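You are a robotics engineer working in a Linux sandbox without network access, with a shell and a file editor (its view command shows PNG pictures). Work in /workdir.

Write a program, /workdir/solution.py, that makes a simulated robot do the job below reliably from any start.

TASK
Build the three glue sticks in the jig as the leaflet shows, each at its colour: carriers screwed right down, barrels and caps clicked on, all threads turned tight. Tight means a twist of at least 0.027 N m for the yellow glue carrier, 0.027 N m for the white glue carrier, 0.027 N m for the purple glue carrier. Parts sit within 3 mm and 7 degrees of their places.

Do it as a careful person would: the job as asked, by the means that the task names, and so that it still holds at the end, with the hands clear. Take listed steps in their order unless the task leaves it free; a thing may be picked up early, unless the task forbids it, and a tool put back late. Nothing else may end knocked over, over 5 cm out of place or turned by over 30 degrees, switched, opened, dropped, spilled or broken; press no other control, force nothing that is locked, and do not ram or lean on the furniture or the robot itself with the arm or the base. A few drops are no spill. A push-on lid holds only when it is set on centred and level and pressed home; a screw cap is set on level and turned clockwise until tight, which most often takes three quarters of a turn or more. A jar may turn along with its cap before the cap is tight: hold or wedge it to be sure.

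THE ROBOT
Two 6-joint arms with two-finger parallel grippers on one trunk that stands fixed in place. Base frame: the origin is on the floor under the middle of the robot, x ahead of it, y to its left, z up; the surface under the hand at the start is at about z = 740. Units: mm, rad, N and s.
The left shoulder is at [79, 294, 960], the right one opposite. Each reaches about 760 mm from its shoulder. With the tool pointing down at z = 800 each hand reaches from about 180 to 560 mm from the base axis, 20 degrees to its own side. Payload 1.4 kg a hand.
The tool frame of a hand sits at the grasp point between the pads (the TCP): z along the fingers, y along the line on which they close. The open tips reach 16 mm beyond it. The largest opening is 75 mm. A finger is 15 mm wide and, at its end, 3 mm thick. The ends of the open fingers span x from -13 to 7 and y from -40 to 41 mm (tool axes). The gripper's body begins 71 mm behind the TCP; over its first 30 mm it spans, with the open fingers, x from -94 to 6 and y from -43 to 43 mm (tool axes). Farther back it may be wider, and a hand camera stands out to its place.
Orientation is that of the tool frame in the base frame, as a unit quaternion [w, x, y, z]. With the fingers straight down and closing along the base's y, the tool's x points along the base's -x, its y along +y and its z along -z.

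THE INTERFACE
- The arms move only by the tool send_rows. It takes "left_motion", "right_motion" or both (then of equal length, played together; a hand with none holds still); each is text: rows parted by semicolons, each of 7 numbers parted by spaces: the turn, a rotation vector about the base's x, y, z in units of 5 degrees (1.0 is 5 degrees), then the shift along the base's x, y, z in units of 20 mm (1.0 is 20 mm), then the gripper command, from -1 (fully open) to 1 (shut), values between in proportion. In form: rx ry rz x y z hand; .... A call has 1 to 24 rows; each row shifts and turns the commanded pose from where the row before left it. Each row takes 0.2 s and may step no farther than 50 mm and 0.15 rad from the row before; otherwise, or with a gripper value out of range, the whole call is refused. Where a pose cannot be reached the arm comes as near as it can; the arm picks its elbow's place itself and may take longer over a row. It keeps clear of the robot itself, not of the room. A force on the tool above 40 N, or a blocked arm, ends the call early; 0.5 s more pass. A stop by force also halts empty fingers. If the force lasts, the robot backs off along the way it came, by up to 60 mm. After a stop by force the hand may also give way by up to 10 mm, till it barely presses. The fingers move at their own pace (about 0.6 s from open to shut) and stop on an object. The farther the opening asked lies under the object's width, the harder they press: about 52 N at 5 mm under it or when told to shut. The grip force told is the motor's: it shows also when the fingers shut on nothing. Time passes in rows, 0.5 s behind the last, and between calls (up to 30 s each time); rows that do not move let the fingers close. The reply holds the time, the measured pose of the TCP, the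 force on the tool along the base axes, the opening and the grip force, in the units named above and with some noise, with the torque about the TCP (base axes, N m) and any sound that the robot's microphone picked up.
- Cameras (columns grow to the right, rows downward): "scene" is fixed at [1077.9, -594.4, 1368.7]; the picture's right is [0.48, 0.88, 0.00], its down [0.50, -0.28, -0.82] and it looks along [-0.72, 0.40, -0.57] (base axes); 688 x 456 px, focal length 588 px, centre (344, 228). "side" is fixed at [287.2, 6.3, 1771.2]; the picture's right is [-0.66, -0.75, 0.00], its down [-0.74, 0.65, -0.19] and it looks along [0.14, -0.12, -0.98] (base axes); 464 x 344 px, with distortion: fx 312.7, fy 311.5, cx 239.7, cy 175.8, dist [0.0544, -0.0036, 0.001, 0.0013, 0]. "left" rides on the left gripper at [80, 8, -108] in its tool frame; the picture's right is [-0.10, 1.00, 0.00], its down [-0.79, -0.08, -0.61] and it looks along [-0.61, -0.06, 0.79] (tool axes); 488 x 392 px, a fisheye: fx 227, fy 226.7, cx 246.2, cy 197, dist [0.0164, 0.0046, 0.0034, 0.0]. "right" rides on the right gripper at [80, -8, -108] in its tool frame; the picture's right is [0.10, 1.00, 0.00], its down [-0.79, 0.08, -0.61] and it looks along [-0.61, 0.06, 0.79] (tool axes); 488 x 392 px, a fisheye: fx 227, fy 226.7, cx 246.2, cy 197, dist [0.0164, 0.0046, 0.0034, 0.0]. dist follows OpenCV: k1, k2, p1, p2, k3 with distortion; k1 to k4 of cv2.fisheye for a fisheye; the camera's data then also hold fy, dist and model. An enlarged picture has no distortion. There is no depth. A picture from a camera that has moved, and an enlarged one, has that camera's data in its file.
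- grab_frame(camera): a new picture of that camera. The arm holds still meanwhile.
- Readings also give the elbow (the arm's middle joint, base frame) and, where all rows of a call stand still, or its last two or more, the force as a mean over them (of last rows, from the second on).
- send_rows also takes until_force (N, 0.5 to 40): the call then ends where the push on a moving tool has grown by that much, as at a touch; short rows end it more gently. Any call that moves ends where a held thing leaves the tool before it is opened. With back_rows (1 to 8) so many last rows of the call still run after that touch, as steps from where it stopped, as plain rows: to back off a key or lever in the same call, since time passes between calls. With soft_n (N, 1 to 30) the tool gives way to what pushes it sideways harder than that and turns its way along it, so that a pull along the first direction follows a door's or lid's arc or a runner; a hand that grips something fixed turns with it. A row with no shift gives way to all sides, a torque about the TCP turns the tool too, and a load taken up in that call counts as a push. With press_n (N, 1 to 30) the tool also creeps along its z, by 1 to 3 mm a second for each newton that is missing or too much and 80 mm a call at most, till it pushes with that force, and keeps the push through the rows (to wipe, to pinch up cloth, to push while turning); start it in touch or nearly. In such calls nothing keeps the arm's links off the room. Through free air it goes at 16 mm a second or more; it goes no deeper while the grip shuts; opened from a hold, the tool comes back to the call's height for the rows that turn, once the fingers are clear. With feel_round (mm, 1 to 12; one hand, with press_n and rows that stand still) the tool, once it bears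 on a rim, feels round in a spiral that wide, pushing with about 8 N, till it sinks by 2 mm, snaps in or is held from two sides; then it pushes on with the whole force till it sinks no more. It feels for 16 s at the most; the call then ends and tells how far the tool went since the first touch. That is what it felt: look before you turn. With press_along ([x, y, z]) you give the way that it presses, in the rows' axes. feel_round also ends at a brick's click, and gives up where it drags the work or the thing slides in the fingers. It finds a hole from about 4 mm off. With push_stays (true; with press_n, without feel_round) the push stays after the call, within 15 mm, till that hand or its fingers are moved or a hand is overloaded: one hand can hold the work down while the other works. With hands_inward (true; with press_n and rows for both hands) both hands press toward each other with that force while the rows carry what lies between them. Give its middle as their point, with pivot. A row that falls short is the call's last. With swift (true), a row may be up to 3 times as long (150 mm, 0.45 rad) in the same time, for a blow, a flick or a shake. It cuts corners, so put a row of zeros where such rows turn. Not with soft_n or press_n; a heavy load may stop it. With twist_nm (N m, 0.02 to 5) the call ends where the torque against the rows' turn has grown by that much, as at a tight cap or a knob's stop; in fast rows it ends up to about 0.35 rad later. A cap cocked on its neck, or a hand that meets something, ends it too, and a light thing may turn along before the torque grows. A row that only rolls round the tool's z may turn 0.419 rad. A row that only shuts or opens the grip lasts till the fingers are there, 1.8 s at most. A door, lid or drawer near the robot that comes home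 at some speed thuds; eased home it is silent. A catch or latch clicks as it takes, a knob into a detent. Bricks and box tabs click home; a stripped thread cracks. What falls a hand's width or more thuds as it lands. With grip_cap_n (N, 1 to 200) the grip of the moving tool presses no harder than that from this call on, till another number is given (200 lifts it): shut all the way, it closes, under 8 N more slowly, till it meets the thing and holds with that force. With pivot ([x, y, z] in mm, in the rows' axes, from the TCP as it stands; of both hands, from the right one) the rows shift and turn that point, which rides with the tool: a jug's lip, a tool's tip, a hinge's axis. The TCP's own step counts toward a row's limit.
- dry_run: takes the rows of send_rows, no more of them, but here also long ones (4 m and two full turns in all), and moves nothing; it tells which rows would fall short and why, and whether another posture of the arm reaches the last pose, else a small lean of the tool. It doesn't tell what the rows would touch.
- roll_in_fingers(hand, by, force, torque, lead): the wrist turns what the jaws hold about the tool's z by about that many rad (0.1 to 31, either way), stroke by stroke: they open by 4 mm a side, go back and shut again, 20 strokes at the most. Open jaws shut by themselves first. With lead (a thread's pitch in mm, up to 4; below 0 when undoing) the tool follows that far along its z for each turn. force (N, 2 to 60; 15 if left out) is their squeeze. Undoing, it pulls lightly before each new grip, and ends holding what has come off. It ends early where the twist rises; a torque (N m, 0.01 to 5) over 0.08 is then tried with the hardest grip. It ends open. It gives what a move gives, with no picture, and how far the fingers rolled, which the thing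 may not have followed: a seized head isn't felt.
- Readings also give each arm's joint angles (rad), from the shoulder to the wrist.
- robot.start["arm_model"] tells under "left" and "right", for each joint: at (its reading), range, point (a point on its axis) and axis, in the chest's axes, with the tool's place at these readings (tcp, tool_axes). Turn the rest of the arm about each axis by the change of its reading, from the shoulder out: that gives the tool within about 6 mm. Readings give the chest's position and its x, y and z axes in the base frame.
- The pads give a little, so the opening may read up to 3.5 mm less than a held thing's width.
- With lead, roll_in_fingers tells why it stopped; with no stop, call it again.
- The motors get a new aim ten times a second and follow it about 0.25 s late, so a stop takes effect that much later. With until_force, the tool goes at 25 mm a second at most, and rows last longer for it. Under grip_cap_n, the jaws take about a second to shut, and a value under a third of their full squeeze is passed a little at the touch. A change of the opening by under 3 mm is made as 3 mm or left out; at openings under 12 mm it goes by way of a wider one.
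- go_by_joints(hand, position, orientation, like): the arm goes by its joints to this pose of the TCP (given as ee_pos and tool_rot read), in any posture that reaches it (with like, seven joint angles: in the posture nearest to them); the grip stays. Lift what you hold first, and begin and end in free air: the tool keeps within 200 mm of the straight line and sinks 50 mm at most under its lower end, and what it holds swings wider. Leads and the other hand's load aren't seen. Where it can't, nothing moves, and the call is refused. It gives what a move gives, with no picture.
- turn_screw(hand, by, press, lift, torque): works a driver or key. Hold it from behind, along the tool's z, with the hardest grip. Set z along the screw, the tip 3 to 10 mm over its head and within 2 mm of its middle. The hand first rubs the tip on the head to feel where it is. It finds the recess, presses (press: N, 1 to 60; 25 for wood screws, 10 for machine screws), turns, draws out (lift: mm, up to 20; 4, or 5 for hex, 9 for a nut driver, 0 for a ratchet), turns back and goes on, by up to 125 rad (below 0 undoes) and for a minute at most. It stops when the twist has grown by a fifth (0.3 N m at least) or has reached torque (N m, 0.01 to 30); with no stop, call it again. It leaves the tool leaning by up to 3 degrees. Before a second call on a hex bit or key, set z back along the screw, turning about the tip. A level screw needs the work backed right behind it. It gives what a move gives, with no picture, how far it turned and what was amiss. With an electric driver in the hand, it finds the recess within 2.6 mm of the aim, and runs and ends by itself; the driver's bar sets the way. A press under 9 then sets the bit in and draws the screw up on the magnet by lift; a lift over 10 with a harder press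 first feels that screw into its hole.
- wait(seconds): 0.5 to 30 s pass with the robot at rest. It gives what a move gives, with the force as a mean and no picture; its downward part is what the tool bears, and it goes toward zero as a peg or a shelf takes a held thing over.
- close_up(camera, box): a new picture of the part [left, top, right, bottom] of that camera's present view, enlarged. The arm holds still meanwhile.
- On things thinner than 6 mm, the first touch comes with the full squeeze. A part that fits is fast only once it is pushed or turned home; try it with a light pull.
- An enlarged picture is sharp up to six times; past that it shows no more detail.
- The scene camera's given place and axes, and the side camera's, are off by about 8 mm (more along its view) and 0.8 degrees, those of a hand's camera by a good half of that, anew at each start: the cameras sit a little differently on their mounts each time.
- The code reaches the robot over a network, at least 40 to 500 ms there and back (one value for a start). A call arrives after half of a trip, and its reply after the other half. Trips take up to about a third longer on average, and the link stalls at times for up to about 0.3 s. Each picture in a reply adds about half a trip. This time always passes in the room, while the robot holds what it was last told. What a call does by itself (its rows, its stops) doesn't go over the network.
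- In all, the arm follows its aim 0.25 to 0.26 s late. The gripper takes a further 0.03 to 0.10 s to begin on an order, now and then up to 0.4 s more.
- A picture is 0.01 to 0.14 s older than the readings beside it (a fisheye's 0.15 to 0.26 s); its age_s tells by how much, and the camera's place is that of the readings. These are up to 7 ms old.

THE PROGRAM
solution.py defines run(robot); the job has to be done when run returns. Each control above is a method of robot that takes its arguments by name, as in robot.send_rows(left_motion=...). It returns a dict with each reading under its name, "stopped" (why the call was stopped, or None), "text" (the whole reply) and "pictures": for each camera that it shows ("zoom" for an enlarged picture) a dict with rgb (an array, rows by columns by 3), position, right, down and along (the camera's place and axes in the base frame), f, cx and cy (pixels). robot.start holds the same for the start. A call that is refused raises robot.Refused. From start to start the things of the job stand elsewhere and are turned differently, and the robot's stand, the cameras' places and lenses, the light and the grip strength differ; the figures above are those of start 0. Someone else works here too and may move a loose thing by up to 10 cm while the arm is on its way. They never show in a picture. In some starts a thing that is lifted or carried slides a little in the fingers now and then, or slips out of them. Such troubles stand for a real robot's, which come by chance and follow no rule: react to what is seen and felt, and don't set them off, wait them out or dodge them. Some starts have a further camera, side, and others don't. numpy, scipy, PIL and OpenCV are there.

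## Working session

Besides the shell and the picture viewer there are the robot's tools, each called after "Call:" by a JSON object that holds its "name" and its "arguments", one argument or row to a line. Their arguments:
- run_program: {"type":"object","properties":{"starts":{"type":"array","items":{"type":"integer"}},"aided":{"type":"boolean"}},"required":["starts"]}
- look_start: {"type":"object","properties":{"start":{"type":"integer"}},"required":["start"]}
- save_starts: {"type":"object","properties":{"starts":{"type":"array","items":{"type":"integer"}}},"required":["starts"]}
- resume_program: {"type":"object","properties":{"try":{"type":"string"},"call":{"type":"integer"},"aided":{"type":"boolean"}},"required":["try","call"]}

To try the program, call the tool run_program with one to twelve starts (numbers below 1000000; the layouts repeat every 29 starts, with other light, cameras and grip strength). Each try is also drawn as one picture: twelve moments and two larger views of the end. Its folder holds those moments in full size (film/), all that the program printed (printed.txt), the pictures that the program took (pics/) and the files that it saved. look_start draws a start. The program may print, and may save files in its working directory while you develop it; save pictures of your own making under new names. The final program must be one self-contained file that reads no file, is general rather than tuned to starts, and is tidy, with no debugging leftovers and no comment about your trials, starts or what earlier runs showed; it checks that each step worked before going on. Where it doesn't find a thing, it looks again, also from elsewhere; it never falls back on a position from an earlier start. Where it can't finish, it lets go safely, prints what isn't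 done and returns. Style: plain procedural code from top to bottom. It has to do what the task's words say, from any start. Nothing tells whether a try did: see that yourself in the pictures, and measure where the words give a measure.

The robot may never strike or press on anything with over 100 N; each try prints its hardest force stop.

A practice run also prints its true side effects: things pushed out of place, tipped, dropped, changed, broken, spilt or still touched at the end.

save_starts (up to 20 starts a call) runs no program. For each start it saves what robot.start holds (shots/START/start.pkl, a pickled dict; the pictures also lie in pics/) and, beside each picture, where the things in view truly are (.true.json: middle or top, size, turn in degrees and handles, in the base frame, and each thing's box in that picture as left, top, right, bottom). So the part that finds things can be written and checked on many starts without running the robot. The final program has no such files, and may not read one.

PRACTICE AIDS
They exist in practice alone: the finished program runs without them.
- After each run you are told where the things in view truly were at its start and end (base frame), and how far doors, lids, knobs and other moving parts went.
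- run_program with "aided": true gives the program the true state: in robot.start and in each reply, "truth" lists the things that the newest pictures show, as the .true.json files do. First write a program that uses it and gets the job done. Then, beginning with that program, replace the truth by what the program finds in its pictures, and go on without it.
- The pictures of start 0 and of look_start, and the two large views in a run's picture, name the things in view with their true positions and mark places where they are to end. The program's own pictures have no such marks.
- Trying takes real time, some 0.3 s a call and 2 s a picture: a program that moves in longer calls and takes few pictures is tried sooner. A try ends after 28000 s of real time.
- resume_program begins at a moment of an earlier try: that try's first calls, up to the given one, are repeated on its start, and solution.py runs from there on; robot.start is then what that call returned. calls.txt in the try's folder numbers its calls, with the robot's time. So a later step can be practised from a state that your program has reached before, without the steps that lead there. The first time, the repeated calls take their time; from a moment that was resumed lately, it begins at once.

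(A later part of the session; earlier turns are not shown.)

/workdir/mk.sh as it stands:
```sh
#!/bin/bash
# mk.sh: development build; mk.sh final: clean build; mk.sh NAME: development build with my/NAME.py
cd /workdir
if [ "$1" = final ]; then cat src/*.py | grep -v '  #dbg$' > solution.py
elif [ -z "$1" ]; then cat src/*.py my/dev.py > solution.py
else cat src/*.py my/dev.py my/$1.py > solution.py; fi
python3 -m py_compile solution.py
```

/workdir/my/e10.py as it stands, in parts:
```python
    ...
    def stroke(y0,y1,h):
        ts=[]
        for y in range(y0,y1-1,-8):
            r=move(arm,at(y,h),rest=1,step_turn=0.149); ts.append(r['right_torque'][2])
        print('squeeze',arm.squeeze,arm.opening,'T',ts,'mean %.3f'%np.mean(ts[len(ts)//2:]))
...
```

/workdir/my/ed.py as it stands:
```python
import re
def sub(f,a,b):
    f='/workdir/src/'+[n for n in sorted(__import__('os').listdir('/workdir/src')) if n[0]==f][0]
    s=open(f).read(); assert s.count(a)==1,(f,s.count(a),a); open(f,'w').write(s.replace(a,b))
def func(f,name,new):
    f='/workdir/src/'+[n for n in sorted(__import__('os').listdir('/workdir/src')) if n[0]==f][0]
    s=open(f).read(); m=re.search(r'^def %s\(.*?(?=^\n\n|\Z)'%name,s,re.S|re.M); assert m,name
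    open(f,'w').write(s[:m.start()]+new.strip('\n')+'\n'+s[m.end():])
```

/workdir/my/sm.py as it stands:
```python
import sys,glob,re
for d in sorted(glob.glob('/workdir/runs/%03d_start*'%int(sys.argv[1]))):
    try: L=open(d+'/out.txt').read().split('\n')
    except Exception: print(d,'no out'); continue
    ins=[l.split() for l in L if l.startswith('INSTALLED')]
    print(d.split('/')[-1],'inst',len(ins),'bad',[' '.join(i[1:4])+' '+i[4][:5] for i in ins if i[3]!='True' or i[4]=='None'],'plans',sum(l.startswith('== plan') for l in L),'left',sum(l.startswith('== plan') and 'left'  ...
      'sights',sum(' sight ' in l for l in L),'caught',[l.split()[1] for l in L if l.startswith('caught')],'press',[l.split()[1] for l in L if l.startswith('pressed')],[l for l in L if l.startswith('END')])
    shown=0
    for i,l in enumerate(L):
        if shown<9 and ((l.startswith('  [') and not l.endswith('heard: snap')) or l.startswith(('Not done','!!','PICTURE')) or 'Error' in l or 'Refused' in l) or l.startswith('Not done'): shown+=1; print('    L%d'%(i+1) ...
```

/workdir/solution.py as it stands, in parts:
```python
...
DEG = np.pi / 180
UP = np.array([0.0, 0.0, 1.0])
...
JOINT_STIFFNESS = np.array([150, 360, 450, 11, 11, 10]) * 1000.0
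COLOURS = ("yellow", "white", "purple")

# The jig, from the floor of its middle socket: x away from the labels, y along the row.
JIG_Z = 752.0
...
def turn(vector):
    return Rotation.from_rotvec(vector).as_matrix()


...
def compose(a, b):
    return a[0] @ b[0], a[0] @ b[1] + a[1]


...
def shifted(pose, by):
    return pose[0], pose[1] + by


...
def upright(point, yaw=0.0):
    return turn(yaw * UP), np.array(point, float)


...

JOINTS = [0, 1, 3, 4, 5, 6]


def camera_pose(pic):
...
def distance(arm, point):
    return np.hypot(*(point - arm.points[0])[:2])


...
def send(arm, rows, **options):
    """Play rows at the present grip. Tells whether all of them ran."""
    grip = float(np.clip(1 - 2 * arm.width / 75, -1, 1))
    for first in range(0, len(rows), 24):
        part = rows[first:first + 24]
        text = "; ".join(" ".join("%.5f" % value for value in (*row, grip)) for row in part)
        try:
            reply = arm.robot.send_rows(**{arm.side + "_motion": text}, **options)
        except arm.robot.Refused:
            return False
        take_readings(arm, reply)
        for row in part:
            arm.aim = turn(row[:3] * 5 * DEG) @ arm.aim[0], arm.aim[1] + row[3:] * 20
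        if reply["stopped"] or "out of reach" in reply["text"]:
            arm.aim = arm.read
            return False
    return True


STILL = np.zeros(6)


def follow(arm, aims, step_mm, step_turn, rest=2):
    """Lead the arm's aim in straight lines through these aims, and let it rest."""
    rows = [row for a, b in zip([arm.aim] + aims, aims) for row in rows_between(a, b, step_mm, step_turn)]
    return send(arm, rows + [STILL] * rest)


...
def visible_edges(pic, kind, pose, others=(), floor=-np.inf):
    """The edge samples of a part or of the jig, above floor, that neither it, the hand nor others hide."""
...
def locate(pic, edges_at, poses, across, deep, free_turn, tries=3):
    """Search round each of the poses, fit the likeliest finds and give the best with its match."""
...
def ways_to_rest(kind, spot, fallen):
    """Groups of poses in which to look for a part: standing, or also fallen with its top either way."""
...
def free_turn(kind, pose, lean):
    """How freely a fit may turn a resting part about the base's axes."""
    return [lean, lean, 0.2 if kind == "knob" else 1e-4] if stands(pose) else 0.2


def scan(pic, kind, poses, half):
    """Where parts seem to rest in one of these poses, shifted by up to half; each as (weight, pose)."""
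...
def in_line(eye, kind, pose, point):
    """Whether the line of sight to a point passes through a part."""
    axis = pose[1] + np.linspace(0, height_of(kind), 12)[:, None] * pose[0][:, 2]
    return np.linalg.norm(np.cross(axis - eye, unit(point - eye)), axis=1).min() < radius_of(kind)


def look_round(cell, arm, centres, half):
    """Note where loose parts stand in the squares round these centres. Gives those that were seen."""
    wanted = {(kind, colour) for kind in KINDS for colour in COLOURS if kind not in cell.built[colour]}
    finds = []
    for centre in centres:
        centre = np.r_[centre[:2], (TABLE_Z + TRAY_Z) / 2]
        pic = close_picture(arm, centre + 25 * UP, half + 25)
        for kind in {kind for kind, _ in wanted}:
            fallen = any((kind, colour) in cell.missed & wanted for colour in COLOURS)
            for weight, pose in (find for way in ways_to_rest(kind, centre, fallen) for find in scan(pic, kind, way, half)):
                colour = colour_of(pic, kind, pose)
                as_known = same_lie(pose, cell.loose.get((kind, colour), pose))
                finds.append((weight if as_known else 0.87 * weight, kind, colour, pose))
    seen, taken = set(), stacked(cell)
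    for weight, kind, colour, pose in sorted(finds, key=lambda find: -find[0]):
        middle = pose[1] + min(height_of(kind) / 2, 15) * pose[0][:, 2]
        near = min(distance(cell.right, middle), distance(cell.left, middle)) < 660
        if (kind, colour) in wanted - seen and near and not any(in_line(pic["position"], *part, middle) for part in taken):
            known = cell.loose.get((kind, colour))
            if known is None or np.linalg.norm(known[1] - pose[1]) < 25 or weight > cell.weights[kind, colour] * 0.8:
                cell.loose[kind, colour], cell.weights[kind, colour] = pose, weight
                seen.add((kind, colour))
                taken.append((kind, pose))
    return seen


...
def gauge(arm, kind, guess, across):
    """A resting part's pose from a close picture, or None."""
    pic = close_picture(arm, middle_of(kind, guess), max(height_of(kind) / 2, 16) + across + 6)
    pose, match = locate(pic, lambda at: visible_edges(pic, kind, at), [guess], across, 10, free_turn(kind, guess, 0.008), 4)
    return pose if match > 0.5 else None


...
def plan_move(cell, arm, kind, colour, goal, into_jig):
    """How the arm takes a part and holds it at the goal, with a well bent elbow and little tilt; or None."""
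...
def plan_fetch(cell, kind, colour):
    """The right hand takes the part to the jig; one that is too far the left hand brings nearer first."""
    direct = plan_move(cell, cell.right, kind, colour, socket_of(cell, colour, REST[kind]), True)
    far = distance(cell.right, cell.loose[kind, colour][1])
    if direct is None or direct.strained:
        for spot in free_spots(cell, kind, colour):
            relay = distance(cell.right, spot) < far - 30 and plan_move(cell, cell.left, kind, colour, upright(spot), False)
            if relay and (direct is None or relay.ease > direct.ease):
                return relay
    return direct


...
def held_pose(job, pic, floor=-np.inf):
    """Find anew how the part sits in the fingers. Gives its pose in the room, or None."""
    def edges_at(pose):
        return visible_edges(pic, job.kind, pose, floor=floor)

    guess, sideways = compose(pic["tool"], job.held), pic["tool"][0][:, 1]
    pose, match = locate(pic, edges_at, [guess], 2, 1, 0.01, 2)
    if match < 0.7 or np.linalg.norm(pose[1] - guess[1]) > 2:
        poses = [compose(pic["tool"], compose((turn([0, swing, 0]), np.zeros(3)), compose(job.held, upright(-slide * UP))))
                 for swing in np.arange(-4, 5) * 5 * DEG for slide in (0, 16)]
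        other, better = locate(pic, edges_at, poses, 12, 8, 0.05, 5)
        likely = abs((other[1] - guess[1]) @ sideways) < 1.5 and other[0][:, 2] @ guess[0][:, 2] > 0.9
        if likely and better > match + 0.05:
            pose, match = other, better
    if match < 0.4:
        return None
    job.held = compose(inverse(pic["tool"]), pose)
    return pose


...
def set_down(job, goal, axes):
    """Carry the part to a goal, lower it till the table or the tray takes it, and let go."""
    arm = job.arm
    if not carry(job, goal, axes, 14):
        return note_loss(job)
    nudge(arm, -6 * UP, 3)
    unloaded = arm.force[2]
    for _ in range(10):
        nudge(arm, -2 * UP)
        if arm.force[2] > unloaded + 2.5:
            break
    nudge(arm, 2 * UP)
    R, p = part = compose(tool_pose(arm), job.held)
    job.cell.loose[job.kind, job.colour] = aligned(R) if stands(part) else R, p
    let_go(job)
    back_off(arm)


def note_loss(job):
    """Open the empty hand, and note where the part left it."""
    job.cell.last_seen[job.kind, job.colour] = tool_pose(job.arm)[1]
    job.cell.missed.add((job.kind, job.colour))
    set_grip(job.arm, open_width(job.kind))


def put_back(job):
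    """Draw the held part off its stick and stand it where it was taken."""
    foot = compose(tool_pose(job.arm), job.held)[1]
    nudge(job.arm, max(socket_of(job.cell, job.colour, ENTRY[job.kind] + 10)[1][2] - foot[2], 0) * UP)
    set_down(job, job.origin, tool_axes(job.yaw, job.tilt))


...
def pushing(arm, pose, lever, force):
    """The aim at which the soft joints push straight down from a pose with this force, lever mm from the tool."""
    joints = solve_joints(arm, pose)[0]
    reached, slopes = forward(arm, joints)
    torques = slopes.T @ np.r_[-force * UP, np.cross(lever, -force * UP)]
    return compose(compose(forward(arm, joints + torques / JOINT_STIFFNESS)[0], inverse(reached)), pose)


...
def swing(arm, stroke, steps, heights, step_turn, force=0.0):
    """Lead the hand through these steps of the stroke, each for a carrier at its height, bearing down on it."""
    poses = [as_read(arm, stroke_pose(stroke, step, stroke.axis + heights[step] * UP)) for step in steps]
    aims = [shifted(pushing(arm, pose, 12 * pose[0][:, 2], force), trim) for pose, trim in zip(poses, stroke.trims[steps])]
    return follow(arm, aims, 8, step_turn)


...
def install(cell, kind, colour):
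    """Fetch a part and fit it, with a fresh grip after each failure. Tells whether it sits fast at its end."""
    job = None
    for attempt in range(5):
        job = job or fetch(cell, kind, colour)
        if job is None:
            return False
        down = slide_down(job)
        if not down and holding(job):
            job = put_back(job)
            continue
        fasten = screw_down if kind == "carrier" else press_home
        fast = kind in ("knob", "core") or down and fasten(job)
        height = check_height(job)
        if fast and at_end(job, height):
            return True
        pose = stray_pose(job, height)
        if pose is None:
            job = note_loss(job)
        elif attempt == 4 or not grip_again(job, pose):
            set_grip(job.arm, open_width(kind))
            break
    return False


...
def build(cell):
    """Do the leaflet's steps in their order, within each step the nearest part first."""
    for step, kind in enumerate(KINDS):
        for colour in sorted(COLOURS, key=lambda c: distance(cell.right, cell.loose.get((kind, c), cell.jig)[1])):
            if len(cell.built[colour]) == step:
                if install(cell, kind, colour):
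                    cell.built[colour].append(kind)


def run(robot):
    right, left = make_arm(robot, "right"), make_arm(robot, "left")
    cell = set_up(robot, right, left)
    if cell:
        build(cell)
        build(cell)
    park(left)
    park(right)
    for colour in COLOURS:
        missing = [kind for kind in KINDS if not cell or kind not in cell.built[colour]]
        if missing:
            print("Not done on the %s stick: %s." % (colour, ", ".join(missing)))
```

```bash
cd /workdir/my && cat > x.py <<'E'
from ed import *
sub('e','''            for weight, pose in (find for way in ways_to_rest(kind, centre, fallen) for find in scan(pic, kind, way, half)):
''','''            ways = ways_to_rest(kind, centre, fallen)
            for weight, pose in (find for way in ways for find in scan(pic, kind, way, half)):
''')
sub('e','''        if (kind, colour) in wanted - seen and near and not any(in_line(pic["position"], *part, middle) for part in taken):
''','''        covered = any(in_line(pic["position"], *part, middle) for part in taken)
        if (kind, colour) in wanted - seen and near and not covered:
''')
sub('e','''    pose, match = locate(pic, lambda at: visible_edges(pic, kind, at), [guess], across, 10, free_turn(kind, guess, 0.008), 4)
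''','''    freedom = free_turn(kind, guess, 0.008)
    pose, match = locate(pic, lambda at: visible_edges(pic, kind, at), [guess], across, 10, freedom, 4)
''')
sub('f','''            relay = distance(cell.right, spot) < far - 30 and plan_move(cell, cell.left, kind, colour, upright(spot), False)
''','''            nearer = distance(cell.right, spot) < far - 30
            relay = nearer and plan_move(cell, cell.left, kind, colour, upright(spot), False)
''')
sub('f','''        poses = [compose(pic["tool"], compose((turn([0, swing, 0]), np.zeros(3)), compose(job.held, upright(-slide * UP))))
                 for swing in np.arange(-4, 5) * 5 * DEG for slide in (0, 16)]
''','''        swung = [compose(pic["tool"], (turn([0, a * DEG, 0]), np.zeros(3))) for a in range(-20, 21, 5)]
        poses = [compose(tool, compose(job.held, upright(-slide * UP))) for tool in swung for slide in (0, 16)]
''')
sub('g','''    aims = [shifted(pushing(arm, pose, 12 * pose[0][:, 2], force), trim) for pose, trim in zip(poses, stroke.trims[steps])]
    return follow(arm, aims, 8, step_turn)
''','''    aims = [pushing(arm, pose, 12 * pose[0][:, 2], force) for pose in poses]
    return follow(arm, [shifted(aim, trim) for aim, trim in zip(aims, stroke.trims[steps])], 8, step_turn)
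''')
sub('g','''            job = put_back(job)
''','''            put_back(job)
            job = None
''')
sub('g','''            job = note_loss(job)
''','''            note_loss(job)
            job = None
''')
sub('f','''        return note_loss(job)
''','''        note_loss(job)
        return
''')
sub('g','''    if cell:
        build(cell)
        build(cell)
''','''    for _ in range(ROUNDS if cell else 0):
        build(cell)
''')
sub('a','''COLOURS = ("yellow", "white", "purple")
''','''COLOURS = ("yellow", "white", "purple")
ROUNDS = 2
''')
sub('g','''"""Do the leaflet's steps in their order, within each step the nearest part first."""''','''"""Do what is left of the leaflet's steps in their order, within each step the nearest part first."""''')
sub('b','''JOINTS = [0, 1, 3, 4, 5, 6]
''','''JOINTS = [0, 1, 3, 4, 5, 6]
STILL = np.zeros(6)
''')
sub('b','''    return True


STILL = np.zeros(6)
''','''    return True
''')
E
python3 x.py; cd ..; ./mk.sh final; awk 'length>120' solution.py; ./mk.sh; rm -rf runs/05[2-6]*/pics runs/05[2-5]*/film
```

```text
(no output)
```

Call:
{"name": "run_program", "arguments": {
  "starts": [249,250,251,252,253,254,255,256,257,258,259,260]
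}}

```text
start 249: the program ran to its end; ended at 1745 s after 986 calls; force stops 0; side effects: none; picture: runs/057_start249/film.png
truly, at the start (base frame, mm): yellow twist knob middle [483.0, 76.0, 774.0], turned -104.0 degrees; yellow glue core middle [542.0, -16.0, 778.0], turned -104.0 degrees; white twist knob middle [465.0, 4.0, 774.0], turned -104.0 degrees; white glue core middle [579.0, 129.0, 778.0], turned -104.0 degrees; purple twist knob middle [502.0, 149.0, 774.0], turned -104.0 degrees; purple glue core middle [561.0, 56.0, 778.0], turned -104.0 degrees; yellow glue carrier middle [387.0, 23.0, 750.0], turned -104.0 degrees; yellow stick barrel middle [525.0, -535.0, 786.0], turned -96.0 degrees; yellow sample cap middle [403.0, -597.0, 758.0], turned -96.0 degrees; white glue carrier middle [406.0, 96.0, 750.0], turned -104.0 degrees; white stick barrel middle [533.0, -460.0, 786.0], turned -96.0 degrees; white sample cap middle [419.0, -448.0, 758.0], turned -96.0 degrees; purple glue carrier middle [424.0, 169.0, 750.0], turned -104.0 degrees; purple stick barrel middle [518.0, -609.0, 786.0], turned -96.0 degrees; purple sample cap middle [411.0, -523.0, 758.0], turned -96.0 degrees; kitting tray middle [466.0, -528.0, 745.0], turned -96.0 degrees
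truly, at the end (base frame, mm): yellow twist knob middle [520.0, -120.0, 783.0], turned -152.0 degrees; yellow glue core middle [520.0, -121.0, 818.0], turned -113.0 degrees; white twist knob middle [520.0, -201.0, 783.0], turned -150.0 degrees; white glue core middle [520.0, -201.0, 818.0], turned -158.0 degrees; purple twist knob middle [519.0, -280.0, 783.0], turned -150.0 degrees; purple glue core middle [519.0, -280.0, 818.0], turned -160.0 degrees; yellow glue carrier middle [520.0, -120.0, 778.0], turned 49.0 degrees; yellow stick barrel middle [520.0, -120.0, 808.0], turned -46.0 degrees; yellow sample cap middle [520.0, -120.0, 851.0], turned -33.0 degrees; white glue carrier middle [520.0, -201.0, 778.0], turned 38.0 degrees; white stick barrel middle [520.0, -201.0, 808.0], turned -65.0 degrees; white sample cap middle [520.0, -201.0, 851.0], turned -60.0 degrees; purple glue carrier middle [519.0, -280.0, 778.0], turned 25.0 degrees; purple stick barrel middle [519.0, -280.0, 808.0], turned -58.0 degrees; purple sample cap middle [519.0, -280.0, 851.0], turned -60.0 degrees; kitting tray middle [466.0, -528.0, 745.0], turned -96.0 degrees

start 250: the program ran to its end; ended at 2019 s after 1095 calls; force stops 0; side effects: none; picture: runs/057_start250/film.png
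truly, at the start (base frame, mm): yellow twist knob middle [462.0, 161.0, 774.0], turned -91.0 degrees; yellow glue core middle [540.0, 84.0, 778.0], turned -91.0 degrees; white twist knob middle [460.0, 86.0, 774.0], turned -91.0 degrees; white glue core middle [544.0, 234.0, 778.0], turned -91.0 degrees; purple twist knob middle [464.0, 236.0, 774.0], turned -91.0 degrees; purple glue core middle [542.0, 159.0, 778.0], turned -91.0 degrees; yellow glue carrier middle [380.0, 88.0, 750.0], turned -91.0 degrees; yellow stick barrel middle [569.0, -397.0, 786.0], turned -73.0 degrees; yellow sample cap middle [482.0, -503.0, 758.0], turned -73.0 degrees; white glue carrier middle [382.0, 163.0, 750.0], turned -91.0 degrees; white stick barrel middle [547.0, -326.0, 786.0], turned -73.0 degrees; white sample cap middle [437.0, -360.0, 758.0], turned -73.0 degrees; purple glue carrier middle [384.0, 238.0, 750.0], turned -91.0 degrees; purple stick barrel middle [592.0, -469.0, 786.0], turned -73.0 degrees; purple sample cap middle [460.0, -432.0, 758.0], turned -73.0 degrees; kitting tray middle [462.0, 161.0, 745.0], turned -91.0 degrees
truly, at the end (base frame, mm): yellow twist knob middle [520.0, -70.0, 783.0], turned -151.0 degrees; yellow glue core middle [520.0, -70.0, 818.0], turned -117.0 degrees; white twist knob middle [520.0, -150.0, 783.0], turned -152.0 degrees; white glue core middle [520.0, -150.0, 818.0], turned -140.0 degrees; purple twist knob middle [520.0, -230.0, 783.0], turned -152.0 degrees; purple glue core middle [520.0, -229.0, 818.0], turned -157.0 degrees; yellow glue carrier middle [520.0, -70.0, 778.0], turned 64.0 degrees; yellow stick barrel middle [520.0, -70.0, 808.0], turned -35.0 degrees; yellow sample cap middle [520.0, -70.0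, 851.0], turned -20.0 degrees; white glue carrier middle [520.0, -150.0, 778.0], turned 49.0 degrees; white stick barrel middle [520.0, -150.0, 808.0], turned -51.0 degrees; white sample cap middle [520.0, -150.0, 851.0], turned -44.0 degrees; purple glue carrier middle [520.0, -230.0, 778.0], turned 33.0 degrees; purple stick barrel middle [520.0, -230.0, 808.0], turned -48.0 degrees; purple sample cap middle [520.0, -230.0, 851.0], turned -45.0 degrees; kitting tray middle [512.0, -415.0, 745.0], turned -73.0 degrees

start 251: the program ran to its end; ended at 1708 s after 1050 calls; force stops 0; side effects: none; picture: runs/057_start251/film.png
truly, at the start (base frame, mm): yellow twist knob middle [466.0, 165.0, 774.0], turned -93.0 degrees; yellow glue core middle [541.0, 85.0, 778.0], turned -93.0 degrees; white twist knob middle [461.0, 90.0, 774.0], turned -93.0 degrees; white glue core middle [550.0, 235.0, 778.0], turned -93.0 degrees; purple twist knob middle [470.0, 240.0, 774.0], turned -93.0 degrees; purple glue core middle [546.0, 160.0, 778.0], turned -93.0 degrees; yellow glue carrier middle [381.0, 95.0, 750.0], turned -93.0 degrees; yellow stick barrel middle [497.0, -499.0, 786.0], turned -106.0 degrees; yellow sample cap middle [366.0, -540.0, 758.0], turned -106.0 degrees; white glue carrier middle [386.0, 170.0, 750.0], turned -93.0 degrees; white stick barrel middle [517.0, -427.0, 786.0], turned -106.0 degrees; white sample cap middle [407.0, -396.0, 758.0], turned -106.0 degrees; purple glue carrier middle [390.0, 245.0, 750.0], turned -93.0 degrees; purple stick barrel middle [476.0, -571.0, 786.0], turned -106.0 degrees; purple sample cap middle [386.0, -468.0, 758.0], turned -106.0 degrees; kitting tray middle [439.0, -483.0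, 745.0], turned -106.0 degrees
truly, at the end (base frame, mm): yellow twist knob middle [470.0, -70.0, 783.0], turned -91.0 degrees; yellow glue core middle [470.0, -71.0, 818.0], turned -129.0 degrees; white twist knob middle [470.0, -150.0, 783.0], turned -151.0 degrees; white glue core middle [470.0, -150.0, 818.0], turned -152.0 degrees; purple twist knob middle [470.0, -230.0, 783.0], turned -151.0 degrees; purple glue core middle [469.0, -230.0, 818.0], turned -150.0 degrees; yellow glue carrier middle [470.0, -70.0, 778.0], turned 64.0 degrees; yellow stick barrel middle [470.0, -70.0, 808.0], turned -49.0 degrees; yellow sample cap middle [470.0, -70.0, 851.0], turned -36.0 degrees; white glue carrier middle [470.0, -150.0, 778.0], turned 50.0 degrees; white stick barrel middle [470.0, -150.0, 808.0], turned -69.0 degrees; white sample cap middle [469.0, -150.0, 851.0], turned -69.0 degrees; purple glue carrier middle [470.0, -230.0, 778.0], turned 28.0 degrees; purple stick barrel middle [469.0, -230.0, 808.0], turned -61.0 degrees; purple sample cap middle [469.0, -230.0, 851.0], turned -68.0 degrees; kitting tray middle [439.0, -483.0, 745.0], turned -106.0 degrees

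start 252: the program ran to its end; ended at 1690 s after 1034 calls; force stops 0; side effects: none; picture: runs/057_start252/film.png
truly, at the start (base frame, mm): yellow twist knob middle [412.0, 205.0, 774.0], turned -97.0 degrees; yellow glue core middle [482.0, 120.0, 778.0], turned -97.0 degrees; white twist knob middle [402.0, 131.0, 774.0], turned -97.0 degrees; white glue core middle [501.0, 269.0, 778.0], turned -97.0 degrees; purple twist knob middle [422.0, 279.0, 774.0], turned -97.0 degrees; purple glue core middle [491.0, 195.0, 778.0], turned -97.0 degrees; yellow glue carrier middle [323.0, 141.0, 750.0], turned -97.0 degrees; yellow stick barrel middle [468.0, -376.0, 786.0], turned -90.0 degrees; yellow sample cap middle [353.0, -451.0, 758.0], turned -90.0 degrees; white glue carrier middle [333.0, 215.0, 750.0], turned -97.0 degrees; white stick barrel middle [468.0, -301.0, 786.0], turned -90.0 degrees; white sample cap middle [353.0, -301.0, 758.0], turned -90.0 degrees; purple glue carrier middle [342.0, 290.0, 750.0], turned -97.0 degrees; purple stick barrel middle [468.0, -451.0, 786.0], turned -90.0 degrees; purple sample cap middle [353.0, -376.0, 758.0], turned -90.0 degrees; kitting tray middle [408.0, -376.0, 745.0], turned -90.0 degrees
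truly, at the end (base frame, mm): yellow twist knob middle [470.0, -20.0, 783.0], turned -91.0 degrees; yellow glue core middle [470.0, -21.0, 818.0], turned -107.0 degrees; white twist knob middle [470.0, -100.0, 783.0], turned -150.0 degrees; white glue core middle [469.0, -100.0, 818.0], turned -154.0 degrees; purple twist knob middle [469.0, -180.0, 783.0], turned -150.0 degrees; purple glue core middle [469.0, -180.0, 818.0], turned -154.0 degrees; yellow glue carrier middle [470.0, -20.0, 778.0], turned 57.0 degrees; yellow stick barrel middle [470.0, -20.0, 808.0], turned -44.0 degrees; yellow sample cap middle [470.0, -20.0, 851.0], turned -26.0 degrees; white glue carrier middle [470.0, -100.0, 778.0], turned 46.0 degrees; white stick barrel middle [470.0, -100.0, 808.0], turned -62.0 degrees; white sample cap middle [470.0, -100.0, 851.0], turned -62.0 degrees; purple glue carrier middle [469.0, -180.0, 778.0], turned 11.0 degrees; purple stick barrel middle [469.0, -180.0, 808.0], turned -52.0 degrees; purple sample cap middle [469.0, -180.0, 851.0], turned -58.0 degrees; kitting tray middle [408.0, -376.0, 745.0], turned -90.0 degrees

start 253: the program ran to its end; ended at 1994 s after 1127 calls; force stops 0; side effects: none; picture: runs/057_start253/film.png
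truly, at the start (base frame, mm): yellow twist knob middle [513.0, 193.0, 774.0], turned -75.0 degrees; yellow glue core middle [610.0, 141.0, 778.0], turned -75.0 degrees; white twist knob middle [532.0, 120.0, 774.0], turned -75.0 degrees; white glue core middle [571.0, 286.0, 778.0], turned -75.0 degrees; purple twist knob middle [494.0, 265.0, 774.0], turned -75.0 degrees; purple glue core middle [591.0, 213.0, 778.0], turned -75.0 degrees; yellow glue carrier middle [455.0, 100.0, 750.0], turned -75.0 degrees; yellow stick barrel middle [519.0, -415.0, 786.0], turned -101.0 degrees; yellow sample cap middle [391.0, -466.0, 758.0], turned -101.0 degrees; white glue carrier middle [436.0, 172.0, 750.0], turned -75.0 degrees; white stick barrel middle [533.0, -342.0, 786.0], turned -101.0 degrees; white sample cap middle [420.0, -319.0, 758.0], turned -101.0 degrees; purple glue carrier middle [417.0, 245.0, 750.0], turned -75.0 degrees; purple stick barrel middle [504.0, -489.0, 786.0], turned -101.0 degrees; purple sample cap middle [406.0, -393.0, 758.0], turned -101.0 degrees; kitting tray middle [460.0, -403.0, 745.0], turned -101.0 degrees
truly, at the end (base frame, mm): yellow twist knob middle [470.0, -21.0, 782.0], turned -90.0 degrees; yellow glue core middle [470.0, -21.0, 818.0], turned -108.0 degrees; white twist knob middle [470.0, -100.0, 783.0], turned -90.0 degrees; white glue core middle [470.0, -101.0, 818.0], turned -135.0 degrees; purple twist knob middle [470.0, -181.0, 783.0], turned -150.0 degrees; purple glue core middle [470.0, -181.0, 818.0], turned -139.0 degrees; yellow glue carrier middle [470.0, -21.0, 778.0], turned 94.0 degrees; yellow stick barrel middle [470.0, -21.0, 808.0], turned -51.0 degrees; yellow sample cap middle [469.0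, -21.0, 850.0], turned -40.0 degrees; white glue carrier middle [470.0, -100.0, 778.0], turned 71.0 degrees; white stick barrel middle [470.0, -100.0, 808.0], turned -69.0 degrees; white sample cap middle [470.0, -100.0, 851.0], turned -71.0 degrees; purple glue carrier middle [470.0, -181.0, 778.0], turned 43.0 degrees; purple stick barrel middle [470.0, -181.0, 808.0], turned -62.0 degrees; purple sample cap middle [470.0, -181.0, 851.0], turned -68.0 degrees; kitting tray middle [460.0, -403.0, 745.0], turned -101.0 degrees

start 254: the program ran to its end; ended at 1633 s after 982 calls; force stops 0; side effects: none; picture: runs/057_start254/film.png
truly, at the start (base frame, mm): yellow twist knob middle [496.0, 64.0, 774.0], turned -94.0 degrees; yellow glue core middle [571.0, -16.0, 778.0], turned -94.0 degrees; white twist knob middle [491.0, -11.0, 774.0], turned -94.0 degrees; white glue core middle [581.0, 134.0, 778.0], turned -94.0 degrees; purple twist knob middle [501.0, 139.0, 774.0], turned -94.0 degrees; purple glue core middle [576.0, 59.0, 778.0], turned -94.0 degrees; yellow glue carrier middle [412.0, -5.0, 750.0], turned -94.0 degrees; yellow stick barrel middle [505.0, -515.0, 786.0], turned -83.0 degrees; yellow sample cap middle [400.0, -603.0, 758.0], turned -83.0 degrees; white glue carrier middle [417.0, 70.0, 750.0], turned -94.0 degrees; white stick barrel middle [496.0, -440.0, 786.0], turned -83.0 degrees; white sample cap middle [382.0, -454.0, 758.0], turned -83.0 degrees; purple glue carrier middle [422.0, 144.0, 750.0], turned -94.0 degrees; purple stick barrel middle [514.0, -589.0, 786.0], turned -83.0 degrees; purple sample cap middle [391.0, -529.0, 758.0], turned -83.0 degrees; kitting tray middle [445.0, -522.0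, 745.0], turned -83.0 degrees
truly, at the end (base frame, mm): yellow twist knob middle [520.0, -120.0, 783.0], turned -152.0 degrees; yellow glue core middle [520.0, -120.0, 818.0], turned -120.0 degrees; white twist knob middle [520.0, -200.0, 783.0], turned -151.0 degrees; white glue core middle [520.0, -199.0, 818.0], turned -144.0 degrees; purple twist knob middle [520.0, -280.0, 783.0], turned -150.0 degrees; purple glue core middle [520.0, -280.0, 818.0], turned -146.0 degrees; yellow glue carrier middle [520.0, -120.0, 778.0], turned 66.0 degrees; yellow stick barrel middle [520.0, -120.0, 808.0], turned -36.0 degrees; yellow sample cap middle [520.0, -120.0, 851.0], turned -19.0 degrees; white glue carrier middle [520.0, -200.0, 778.0], turned 51.0 degrees; white stick barrel middle [520.0, -200.0, 808.0], turned -53.0 degrees; white sample cap middle [520.0, -200.0, 851.0], turned -45.0 degrees; purple glue carrier middle [520.0, -280.0, 778.0], turned 39.0 degrees; purple stick barrel middle [520.0, -280.0, 808.0], turned -49.0 degrees; purple sample cap middle [520.0, -280.0, 851.0], turned -45.0 degrees; kitting tray middle [445.0, -522.0, 745.0], turned -83.0 degrees

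start 255: the program ran to its end; ended at 1662 s after 1003 calls; force stops 0; side effects: none; picture: runs/057_start255/film.png
truly, at the start (base frame, mm): yellow twist knob middle [468.0, 119.0, 774.0], turned -89.0 degrees; yellow glue core middle [550.0, 45.0, 778.0], turned -89.0 degrees; white twist knob middle [470.0, 44.0, 774.0], turned -89.0 degrees; white glue core middle [547.0, 195.0, 778.0], turned -89.0 degrees; purple twist knob middle [467.0, 194.0, 774.0], turned -89.0 degrees; purple glue core middle [548.0, 120.0, 778.0], turned -89.0 degrees; yellow glue carrier middle [390.0, 42.0, 750.0], turned -89.0 degrees; yellow stick barrel middle [566.0, -466.0, 786.0], turned -101.0 degrees; yellow sample cap middle [439.0, -519.0, 758.0], turned -101.0 degrees; white glue carrier middle [388.0, 117.0, 750.0], turned -89.0 degrees; white stick barrel middle [580.0, -393.0, 786.0], turned -101.0 degrees; white sample cap middle [467.0, -371.0, 758.0], turned -101.0 degrees; purple glue carrier middle [387.0, 192.0, 750.0], turned -89.0 degrees; purple stick barrel middle [552.0, -540.0, 786.0], turned -101.0 degrees; purple sample cap middle [453.0, -445.0, 758.0], turned -101.0 degrees; kitting tray middle [468.0, 119.0, 745.0], turned -89.0 degrees
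truly, at the end (base frame, mm): yellow twist knob middle [520.0, -70.0, 782.0], turned -151.0 degrees; yellow glue core middle [520.0, -71.0, 818.0], turned -118.0 degrees; white twist knob middle [520.0, -150.0, 783.0], turned -151.0 degrees; white glue core middle [520.0, -151.0, 818.0], turned -140.0 degrees; purple twist knob middle [520.0, -230.0, 783.0], turned -152.0 degrees; purple glue core middle [520.0, -231.0, 818.0], turned -144.0 degrees; yellow glue carrier middle [520.0, -70.0, 778.0], turned 71.0 degrees; yellow stick barrel middle [520.0, -70.0, 808.0], turned -55.0 degrees; yellow sample cap middle [520.0, -70.0, 851.0], turned -46.0 degrees; white glue carrier middle [520.0, -150.0, 778.0], turned 58.0 degrees; white stick barrel middle [520.0, -150.0, 808.0], turned -72.0 degrees; white sample cap middle [520.0, -150.0, 851.0], turned -72.0 degrees; purple glue carrier middle [520.0, -230.0, 778.0], turned 43.0 degrees; purple stick barrel middle [520.0, -230.0, 808.0], turned -66.0 degrees; purple sample cap middle [520.0, -230.0, 851.0], turned -71.0 degrees; kitting tray middle [507.0, -455.0, 745.0], turned -101.0 degrees

start 256: the program ran to its end; ended at 1487 s after 992 calls; force stops 0; side effects: none; picture: runs/057_start256/film.png
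truly, at the start (base frame, mm): yellow twist knob middle [479.0, 103.0, 774.0], turned -107.0 degrees; yellow glue core middle [533.0, 8.0, 778.0], turned -107.0 degrees; white twist knob middle [457.0, 31.0, 774.0], turned -107.0 degrees; white glue core middle [578.0, 151.0, 778.0], turned -107.0 degrees; purple twist knob middle [501.0, 175.0, 774.0], turned -107.0 degrees; purple glue core middle [555.0, 79.0, 778.0], turned -107.0 degrees; yellow glue carrier middle [380.0, 55.0, 750.0], turned -107.0 degrees; yellow stick barrel middle [531.0, -521.0, 786.0], turned -98.0 degrees; yellow sample cap middle [407.0, -580.0, 758.0], turned -98.0 degrees; white glue carrier middle [403.0, 127.0, 750.0], turned -107.0 degrees; white stick barrel middle [540.0, -446.0, 786.0], turned -98.0 degrees; white sample cap middle [426.0, -431.0, 758.0], turned -98.0 degrees; purple glue carrier middle [425.0, 198.0, 750.0], turned -107.0 degrees; purple stick barrel middle [521.0, -595.0, 786.0], turned -98.0 degrees; purple sample cap middle [417.0, -506.0, 758.0], turned -98.0 degrees; kitting tray middle [479.0, 103.0, 745.0], turned -107.0 degrees
truly, at the end (base frame, mm): yellow twist knob middle [470.0, -120.0, 783.0], turned -150.0 degrees; yellow glue core middle [469.0, -121.0, 818.0], turned -117.0 degrees; white twist knob middle [469.0, -200.0, 783.0], turned -150.0 degrees; white glue core middle [469.0, -201.0, 818.0], turned -155.0 degrees; purple twist knob middle [469.0, -280.0, 783.0], turned -150.0 degrees; purple glue core middle [470.0, -280.0, 818.0], turned -161.0 degrees; yellow glue carrier middle [470.0, -120.0, 778.0], turned 48.0 degrees; yellow stick barrel middle [470.0, -120.0, 808.0], turned -48.0 degrees; yellow sample cap middle [470.0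, -120.0, 851.0], turned -34.0 degrees; white glue carrier middle [469.0, -200.0, 778.0], turned 34.0 degrees; white stick barrel middle [469.0, -200.0, 808.0], turned -66.0 degrees; white sample cap middle [469.0, -200.0, 851.0], turned -63.0 degrees; purple glue carrier middle [469.0, -280.0, 778.0], turned 8.0 degrees; purple stick barrel middle [469.0, -280.0, 808.0], turned -60.0 degrees; purple sample cap middle [469.0, -280.0, 851.0], turned -64.0 degrees; kitting tray middle [471.0, -513.0, 745.0], turned -98.0 degrees

start 257: the program ran to its end; ended at 1745 s after 1009 calls; force stops 0; side effects: none; picture: runs/057_start257/film.png
truly, at the start (base frame, mm): yellow twist knob middle [476.0, 83.0, 774.0], turned -64.0 degrees; yellow glue core middle [581.0, 51.0, 778.0], turned -64.0 degrees; white twist knob middle [509.0, 16.0, 774.0], turned -64.0 degrees; white glue core middle [515.0, 186.0, 778.0], turned -64.0 degrees; purple twist knob middle [443.0, 151.0, 774.0], turned -64.0 degrees; purple glue core middle [548.0, 118.0, 778.0], turned -64.0 degrees; yellow glue carrier middle [437.0, -19.0, 750.0], turned -64.0 degrees; yellow stick barrel middle [584.0, -521.0, 786.0], turned -93.0 degrees; yellow sample cap middle [465.0, -590.0, 758.0], turned -93.0 degrees; white glue carrier middle [404.0, 48.0, 750.0], turned -64.0 degrees; white stick barrel middle [588.0, -446.0, 786.0], turned -93.0 degrees; white sample cap middle [473.0, -441.0, 758.0], turned -93.0 degrees; purple glue carrier middle [371.0, 115.0, 750.0], turned -64.0 degrees; purple stick barrel middle [580.0, -596.0, 786.0], turned -93.0 degrees; purple sample cap middle [469.0, -515.0, 758.0], turned -93.0 degrees; kitting tray middle [476.0, 83.0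, 745.0], turned -64.0 degrees
truly, at the end (base frame, mm): yellow twist knob middle [520.0, -120.0, 782.0], turned -90.0 degrees; yellow glue core middle [521.0, -120.0, 818.0], turned -92.0 degrees; white twist knob middle [520.0, -200.0, 782.0], turned -90.0 degrees; white glue core middle [519.0, -200.0, 818.0], turned 178.0 degrees; purple twist knob middle [520.0, -280.0, 783.0], turned -90.0 degrees; purple glue core middle [519.0, -280.0, 818.0], turned -114.0 degrees; yellow glue carrier middle [520.0, -120.0, 778.0], turned 101.0 degrees; yellow stick barrel middle [520.0, -120.0, 808.0], turned -50.0 degrees; yellow sample cap middle [520.0, -120.0, 850.0], turned -37.0 degrees; white glue carrier middle [520.0, -200.0, 778.0], turned 84.0 degrees; white stick barrel middle [519.0, -200.0, 808.0], turned -66.0 degrees; white sample cap middle [519.0, -200.0, 850.0], turned -63.0 degrees; purple glue carrier middle [520.0, -280.0, 778.0], turned 66.0 degrees; purple stick barrel middle [520.0, -280.0, 808.0], turned -60.0 degrees; purple sample cap middle [520.0, -280.0, 851.0], turned -63.0 degrees; kitting tray middle [524.0, -518.0, 745.0], turned -93.0 degrees

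start 258: the program ran to its end; ended at 1768 s after 985 calls; force stops 0; side effects: none; picture: runs/057_start258/film.png
truly, at the start (base frame, mm): yellow twist knob middle [497.0, 80.0, 774.0], turned -75.0 degrees; yellow glue core middle [593.0, 28.0, 778.0], turned -75.0 degrees; white twist knob middle [516.0, 8.0, 774.0], turned -75.0 degrees; white glue core middle [555.0, 173.0, 778.0], turned -75.0 degrees; purple twist knob middle [478.0, 153.0, 774.0], turned -75.0 degrees; purple glue core middle [574.0, 101.0, 778.0], turned -75.0 degrees; yellow glue carrier middle [438.0, -12.0, 750.0], turned -75.0 degrees; yellow stick barrel middle [549.0, -537.0, 786.0], turned -68.0 degrees; yellow sample cap middle [470.0, -649.0, 758.0], turned -68.0 degrees; white glue carrier middle [419.0, 60.0, 750.0], turned -75.0 degrees; white stick barrel middle [522.0, -467.0, 786.0], turned -68.0 degrees; white sample cap middle [415.0, -509.0, 758.0], turned -68.0 degrees; purple glue carrier middle [400.0, 133.0, 750.0], turned -75.0 degrees; purple stick barrel middle [577.0, -606.0, 786.0], turned -68.0 degrees; purple sample cap middle [443.0, -579.0, 758.0], turned -68.0 degrees; kitting tray middle [497.0, 80.0, 745.0], turned -75.0 degrees
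truly, at the end (base frame, mm): yellow twist knob middle [470.0, -170.0, 783.0], turned -91.0 degrees; yellow glue core middle [470.0, -170.0, 818.0], turned -103.0 degrees; white twist knob middle [470.0, -250.0, 783.0], turned -90.0 degrees; white glue core middle [469.0, -251.0, 818.0], turned -126.0 degrees; purple twist knob middle [470.0, -330.0, 783.0], turned -90.0 degrees; purple glue core middle [470.0, -330.0, 818.0], turned -139.0 degrees; yellow glue carrier middle [470.0, -170.0, 778.0], turned 85.0 degrees; yellow stick barrel middle [470.0, -170.0, 808.0], turned -25.0 degrees; yellow sample cap middle [470.0, -170.0, 851.0], turned -12.0 degrees; white glue carrier middle [470.0, -250.0, 778.0], turned 66.0 degrees; white stick barrel middle [470.0, -250.0, 808.0], turned -41.0 degrees; white sample cap middle [470.0, -250.0, 851.0], turned -29.0 degrees; purple glue carrier middle [470.0, -330.0, 778.0], turned 47.0 degrees; purple stick barrel middle [470.0, -330.0, 808.0], turned -41.0 degrees; purple sample cap middle [470.0, -330.0, 851.0], turned -36.0 degrees; kitting tray middle [494.0, -559.0, 745.0], turned -68.0 degrees

start 259: the program ran to its end; ended at 1686 s after 1034 calls; force stops 0; side effects: none; picture: runs/057_start259/film.png
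truly, at the start (base frame, mm): yellow twist knob middle [447.0, 184.0, 774.0], turned -81.0 degrees; yellow glue core middle [538.0, 123.0, 778.0], turned -81.0 degrees; white twist knob middle [459.0, 110.0, 774.0], turned -81.0 degrees; white glue core middle [514.0, 271.0, 778.0], turned -81.0 degrees; purple twist knob middle [435.0, 258.0, 774.0], turned -81.0 degrees; purple glue core middle [526.0, 197.0, 778.0], turned -81.0 degrees; yellow glue carrier middle [380.0, 98.0, 750.0], turned -81.0 degrees; yellow stick barrel middle [534.0, -463.0, 786.0], turned -102.0 degrees; yellow sample cap middle [406.0, -511.0, 758.0], turned -102.0 degrees; white glue carrier middle [368.0, 172.0, 750.0], turned -81.0 degrees; white stick barrel middle [550.0, -390.0, 786.0], turned -102.0 degrees; white sample cap middle [438.0, -365.0, 758.0], turned -102.0 degrees; purple glue carrier middle [356.0, 246.0, 750.0], turned -81.0 degrees; purple stick barrel middle [518.0, -536.0, 786.0], turned -102.0 degrees; purple sample cap middle [422.0, -438.0, 758.0], turned -102.0 degrees; kitting tray middle [447.0, 184.0, 745.0], turned -81.0 degrees
truly, at the end (base frame, mm): yellow twist knob middle [520.0, -70.0, 782.0], turned -150.0 degrees; yellow glue core middle [519.0, -70.0, 818.0], turned -103.0 degrees; white twist knob middle [520.0, -150.0, 783.0], turned -152.0 degrees; white glue core middle [520.0, -150.0, 818.0], turned -138.0 degrees; purple twist knob middle [519.0, -230.0, 783.0], turned -150.0 degrees; purple glue core middle [519.0, -231.0, 818.0], turned -140.0 degrees; yellow glue carrier middle [520.0, -70.0, 778.0], turned 74.0 degrees; yellow stick barrel middle [520.0, -70.0, 808.0], turned -57.0 degrees; yellow sample cap middle [520.0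, -70.0, 851.0], turned -51.0 degrees; white glue carrier middle [520.0, -150.0, 778.0], turned 59.0 degrees; white stick barrel middle [520.0, -150.0, 808.0], turned -74.0 degrees; white sample cap middle [520.0, -150.0, 851.0], turned -75.0 degrees; purple glue carrier middle [519.0, -230.0, 778.0], turned 40.0 degrees; purple stick barrel middle [519.0, -230.0, 808.0], turned -65.0 degrees; purple sample cap middle [519.0, -230.0, 851.0], turned -71.0 degrees; kitting tray middle [476.0, -450.0, 745.0], turned -102.0 degrees

start 260: the program ran to its end; ended at 1640 s after 955 calls; force stops 0; side effects: none; picture: runs/057_start260/film.png
truly, at the start (base frame, mm): yellow twist knob middle [506.0, 68.0, 774.0], turned -101.0 degrees; yellow glue core middle [571.0, -20.0, 778.0], turned -101.0 degrees; white twist knob middle [493.0, -5.0, 774.0], turned -101.0 degrees; white glue core middle [599.0, 127.0, 778.0], turned -101.0 degrees; purple twist knob middle [520.0, 142.0, 774.0], turned -101.0 degrees; purple glue core middle [585.0, 54.0, 778.0], turned -101.0 degrees; yellow glue carrier middle [414.0, 9.0, 750.0], turned -101.0 degrees; yellow stick barrel middle [573.0, -528.0, 786.0], turned -115.0 degrees; yellow sample cap middle [437.0, -548.0, 758.0], turned -115.0 degrees; white glue carrier middle [428.0, 83.0, 750.0], turned -101.0 degrees; white stick barrel middle [605.0, -460.0, 786.0], turned -115.0 degrees; white sample cap middle [501.0, -412.0, 758.0], turned -115.0 degrees; purple glue carrier middle [441.0, 157.0, 750.0], turned -101.0 degrees; purple stick barrel middle [541.0, -596.0, 786.0], turned -115.0 degrees; purple sample cap middle [469.0, -480.0, 758.0], turned -115.0 degrees; kitting tray middle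 [506.0, 68.0, 745.0], turned -101.0 degrees
truly, at the end (base frame, mm): yellow twist knob middle [520.0, -120.0, 782.0], turned -150.0 degrees; yellow glue core middle [520.0, -121.0, 818.0], turned -108.0 degrees; white twist knob middle [520.0, -201.0, 783.0], turned -150.0 degrees; white glue core middle [520.0, -200.0, 818.0], turned -151.0 degrees; purple twist knob middle [520.0, -280.0, 783.0], turned -151.0 degrees; purple glue core middle [519.0, -280.0, 818.0], turned -158.0 degrees; yellow glue carrier middle [520.0, -120.0, 778.0], turned 60.0 degrees; yellow stick barrel middle [520.0, -120.0, 808.0], turned -68.0 degrees; yellow sample cap middle [520.0, -120.0, 851.0], turned -58.0 degrees; white glue carrier middle [520.0, -201.0, 778.0], turned 46.0 degrees; white stick barrel middle [520.0, -201.0, 808.0], turned -85.0 degrees; white sample cap middle [520.0, -201.0, 851.0], turned -87.0 degrees; purple glue carrier middle [520.0, -280.0, 778.0], turned 16.0 degrees; purple stick barrel middle [520.0, -280.0, 808.0], turned -79.0 degrees; purple sample cap middle [520.0, -280.0, 851.0], turned -88.0 degrees; kitting tray middle [519.0, -503.0, 745.0], turned -115.0 degrees
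```

```bash
cd /workdir; python3 my/sm.py 57 200; ls runs | tail -3
```

```text
057_start249 inst 15 bad [] plans 18 left 3 sights 155 caught [] press ['24', '24', '21', '12', '27', '27'] ['END real 2037 cpu 77 sim 1745 calls 986']
057_start250 inst 15 bad [] plans 21 left 6 sights 161 caught [] press ['24', '24', '18', '18', '18', '18'] ['END real 2248 cpu 81 sim 2019 calls 1095']
057_start251 inst 15 bad [] plans 21 left 6 sights 152 caught [] press ['18', '18', '24', '12', '21', '18'] ['END real 1951 cpu 79 sim 1708 calls 1050']
057_start252 inst 15 bad [] plans 20 left 5 sights 162 caught [] press ['27', '24', '18', '24', '24', '21'] ['END real 1989 cpu 79 sim 1690 calls 1034']
057_start253 inst 15 bad [] plans 23 left 8 sights 151 caught [] press ['21', '21', '18', '21', '15', '24'] ['END real 2191 cpu 83 sim 1994 calls 1127']
057_start254 inst 15 bad [] plans 19 left 4 sights 142 caught [] press ['24', '21', '21', '15', '15', '18'] ['END real 1883 cpu 72 sim 1633 calls 982']
057_start255 inst 15 bad [] plans 19 left 4 sights 142 caught [] press ['21', '30', '15', '18', '15', '18'] ['END real 1990 cpu 76 sim 1662 calls 1003']
057_start256 inst 15 bad [] plans 19 left 4 sights 156 caught [] press ['24', '18', '24', '24', '24', '15'] ['END real 1784 cpu 76 sim 1487 calls 992']
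057_start257 inst 15 bad [] plans 19 left 4 sights 149 caught [] press ['21', '24', '18', '18', '30', '21'] ['END real 2040 cpu 86 sim 1745 calls 1009']
057_start258 inst 15 bad [] plans 19 left 4 sights 146 caught [] press ['21', '27', '12', '15', '18', '12'] ['END real 2089 cpu 87 sim 1768 calls 985']
057_start259 inst 15 bad [] plans 21 left 6 sights 141 caught [] press ['18', '15', '18', '12', '27', '27'] ['END real 2016 cpu 78 sim 1686 calls 1034']
057_start260 inst 15 bad [] plans 18 left 3 sights 138 caught [] press ['18', '21', '21', '18', '15', '12'] ['END real 1959 cpu 75 sim 1640 calls 955']
057_start258
057_start259
057_start260
```

```bash
cd /workdir && ./mk.sh final && md5sum solution.py && grep -c -E 'dbg|note\(|checkpoint|pickle|open\(' solution.py; grep -n 'print(' solution.py; grep -n '^ *#' solution.py | cut -c1-130; rm -rf runs/057*/pics; python3 -c "
print([(s,s%29) for s in (261,1306,20041,77723,310420,4074,9001,65432,123456,500017,808080,999331)])"
```

```text
28b695c085365af5b32973a74b60ae45  solution.py
0
1528:            print("Not done on the %s stick: %s." % (colour, ", ".join(missing)))
27:# The jig, from the floor of its middle socket: x away from the labels, y along the row.
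34:# The parts in the leaflet's order, from the middle of their foot: outline as (radius, height),
35:# the rims that show, and the knob's hexagon as (half width across flats, height).
49:# How a part is held (fingertips over its foot, squeeze), and its foot's height over the socket's
50:# floor: where it meets what is built, the stages by which it slides down, and where it ends.
60:# How a fallen part may rest: its lean and its roll in degrees, and the height of its ground over the table.
64:# Ways to move a lying part, in degrees: the hand's yaw from the part's bearing, its tilt as it takes it and
65:# as it lets go, and its best yaw there from the arm's heading. The last ones only lay the part handier.
69:# A finger's shade of grey as red, green and blue, and its outline as the hand's camera sees it,
70:# in tool axes with y counted outward from the pad.
76:# ---------------------------------------------------------------- geometry
170:# ---------------------------------------------------------------- the arms
340:# ---------------------------------------------------------------- the hand cameras
385:# ---------------------------------------------------------------- edge models
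496:# ---------------------------------------------------------------- fitting models to pictures
629:# ---------------------------------------------------------------- the jig, and calibration on it
728:# ---------------------------------------------------------------- finding the parts
884:# ---------------------------------------------------------------- taking and carrying
1159:# ---------------------------------------------------------------- fitting the parts
1489:# ---------------------------------------------------------------- the job
[(261, 0), (1306, 1), (20041, 2), (77723, 3), (310420, 4), (4074, 14), (9001, 11), (65432, 8), (123456, 3), (500017, 28), (808080, 24), (999331, 20)]
```

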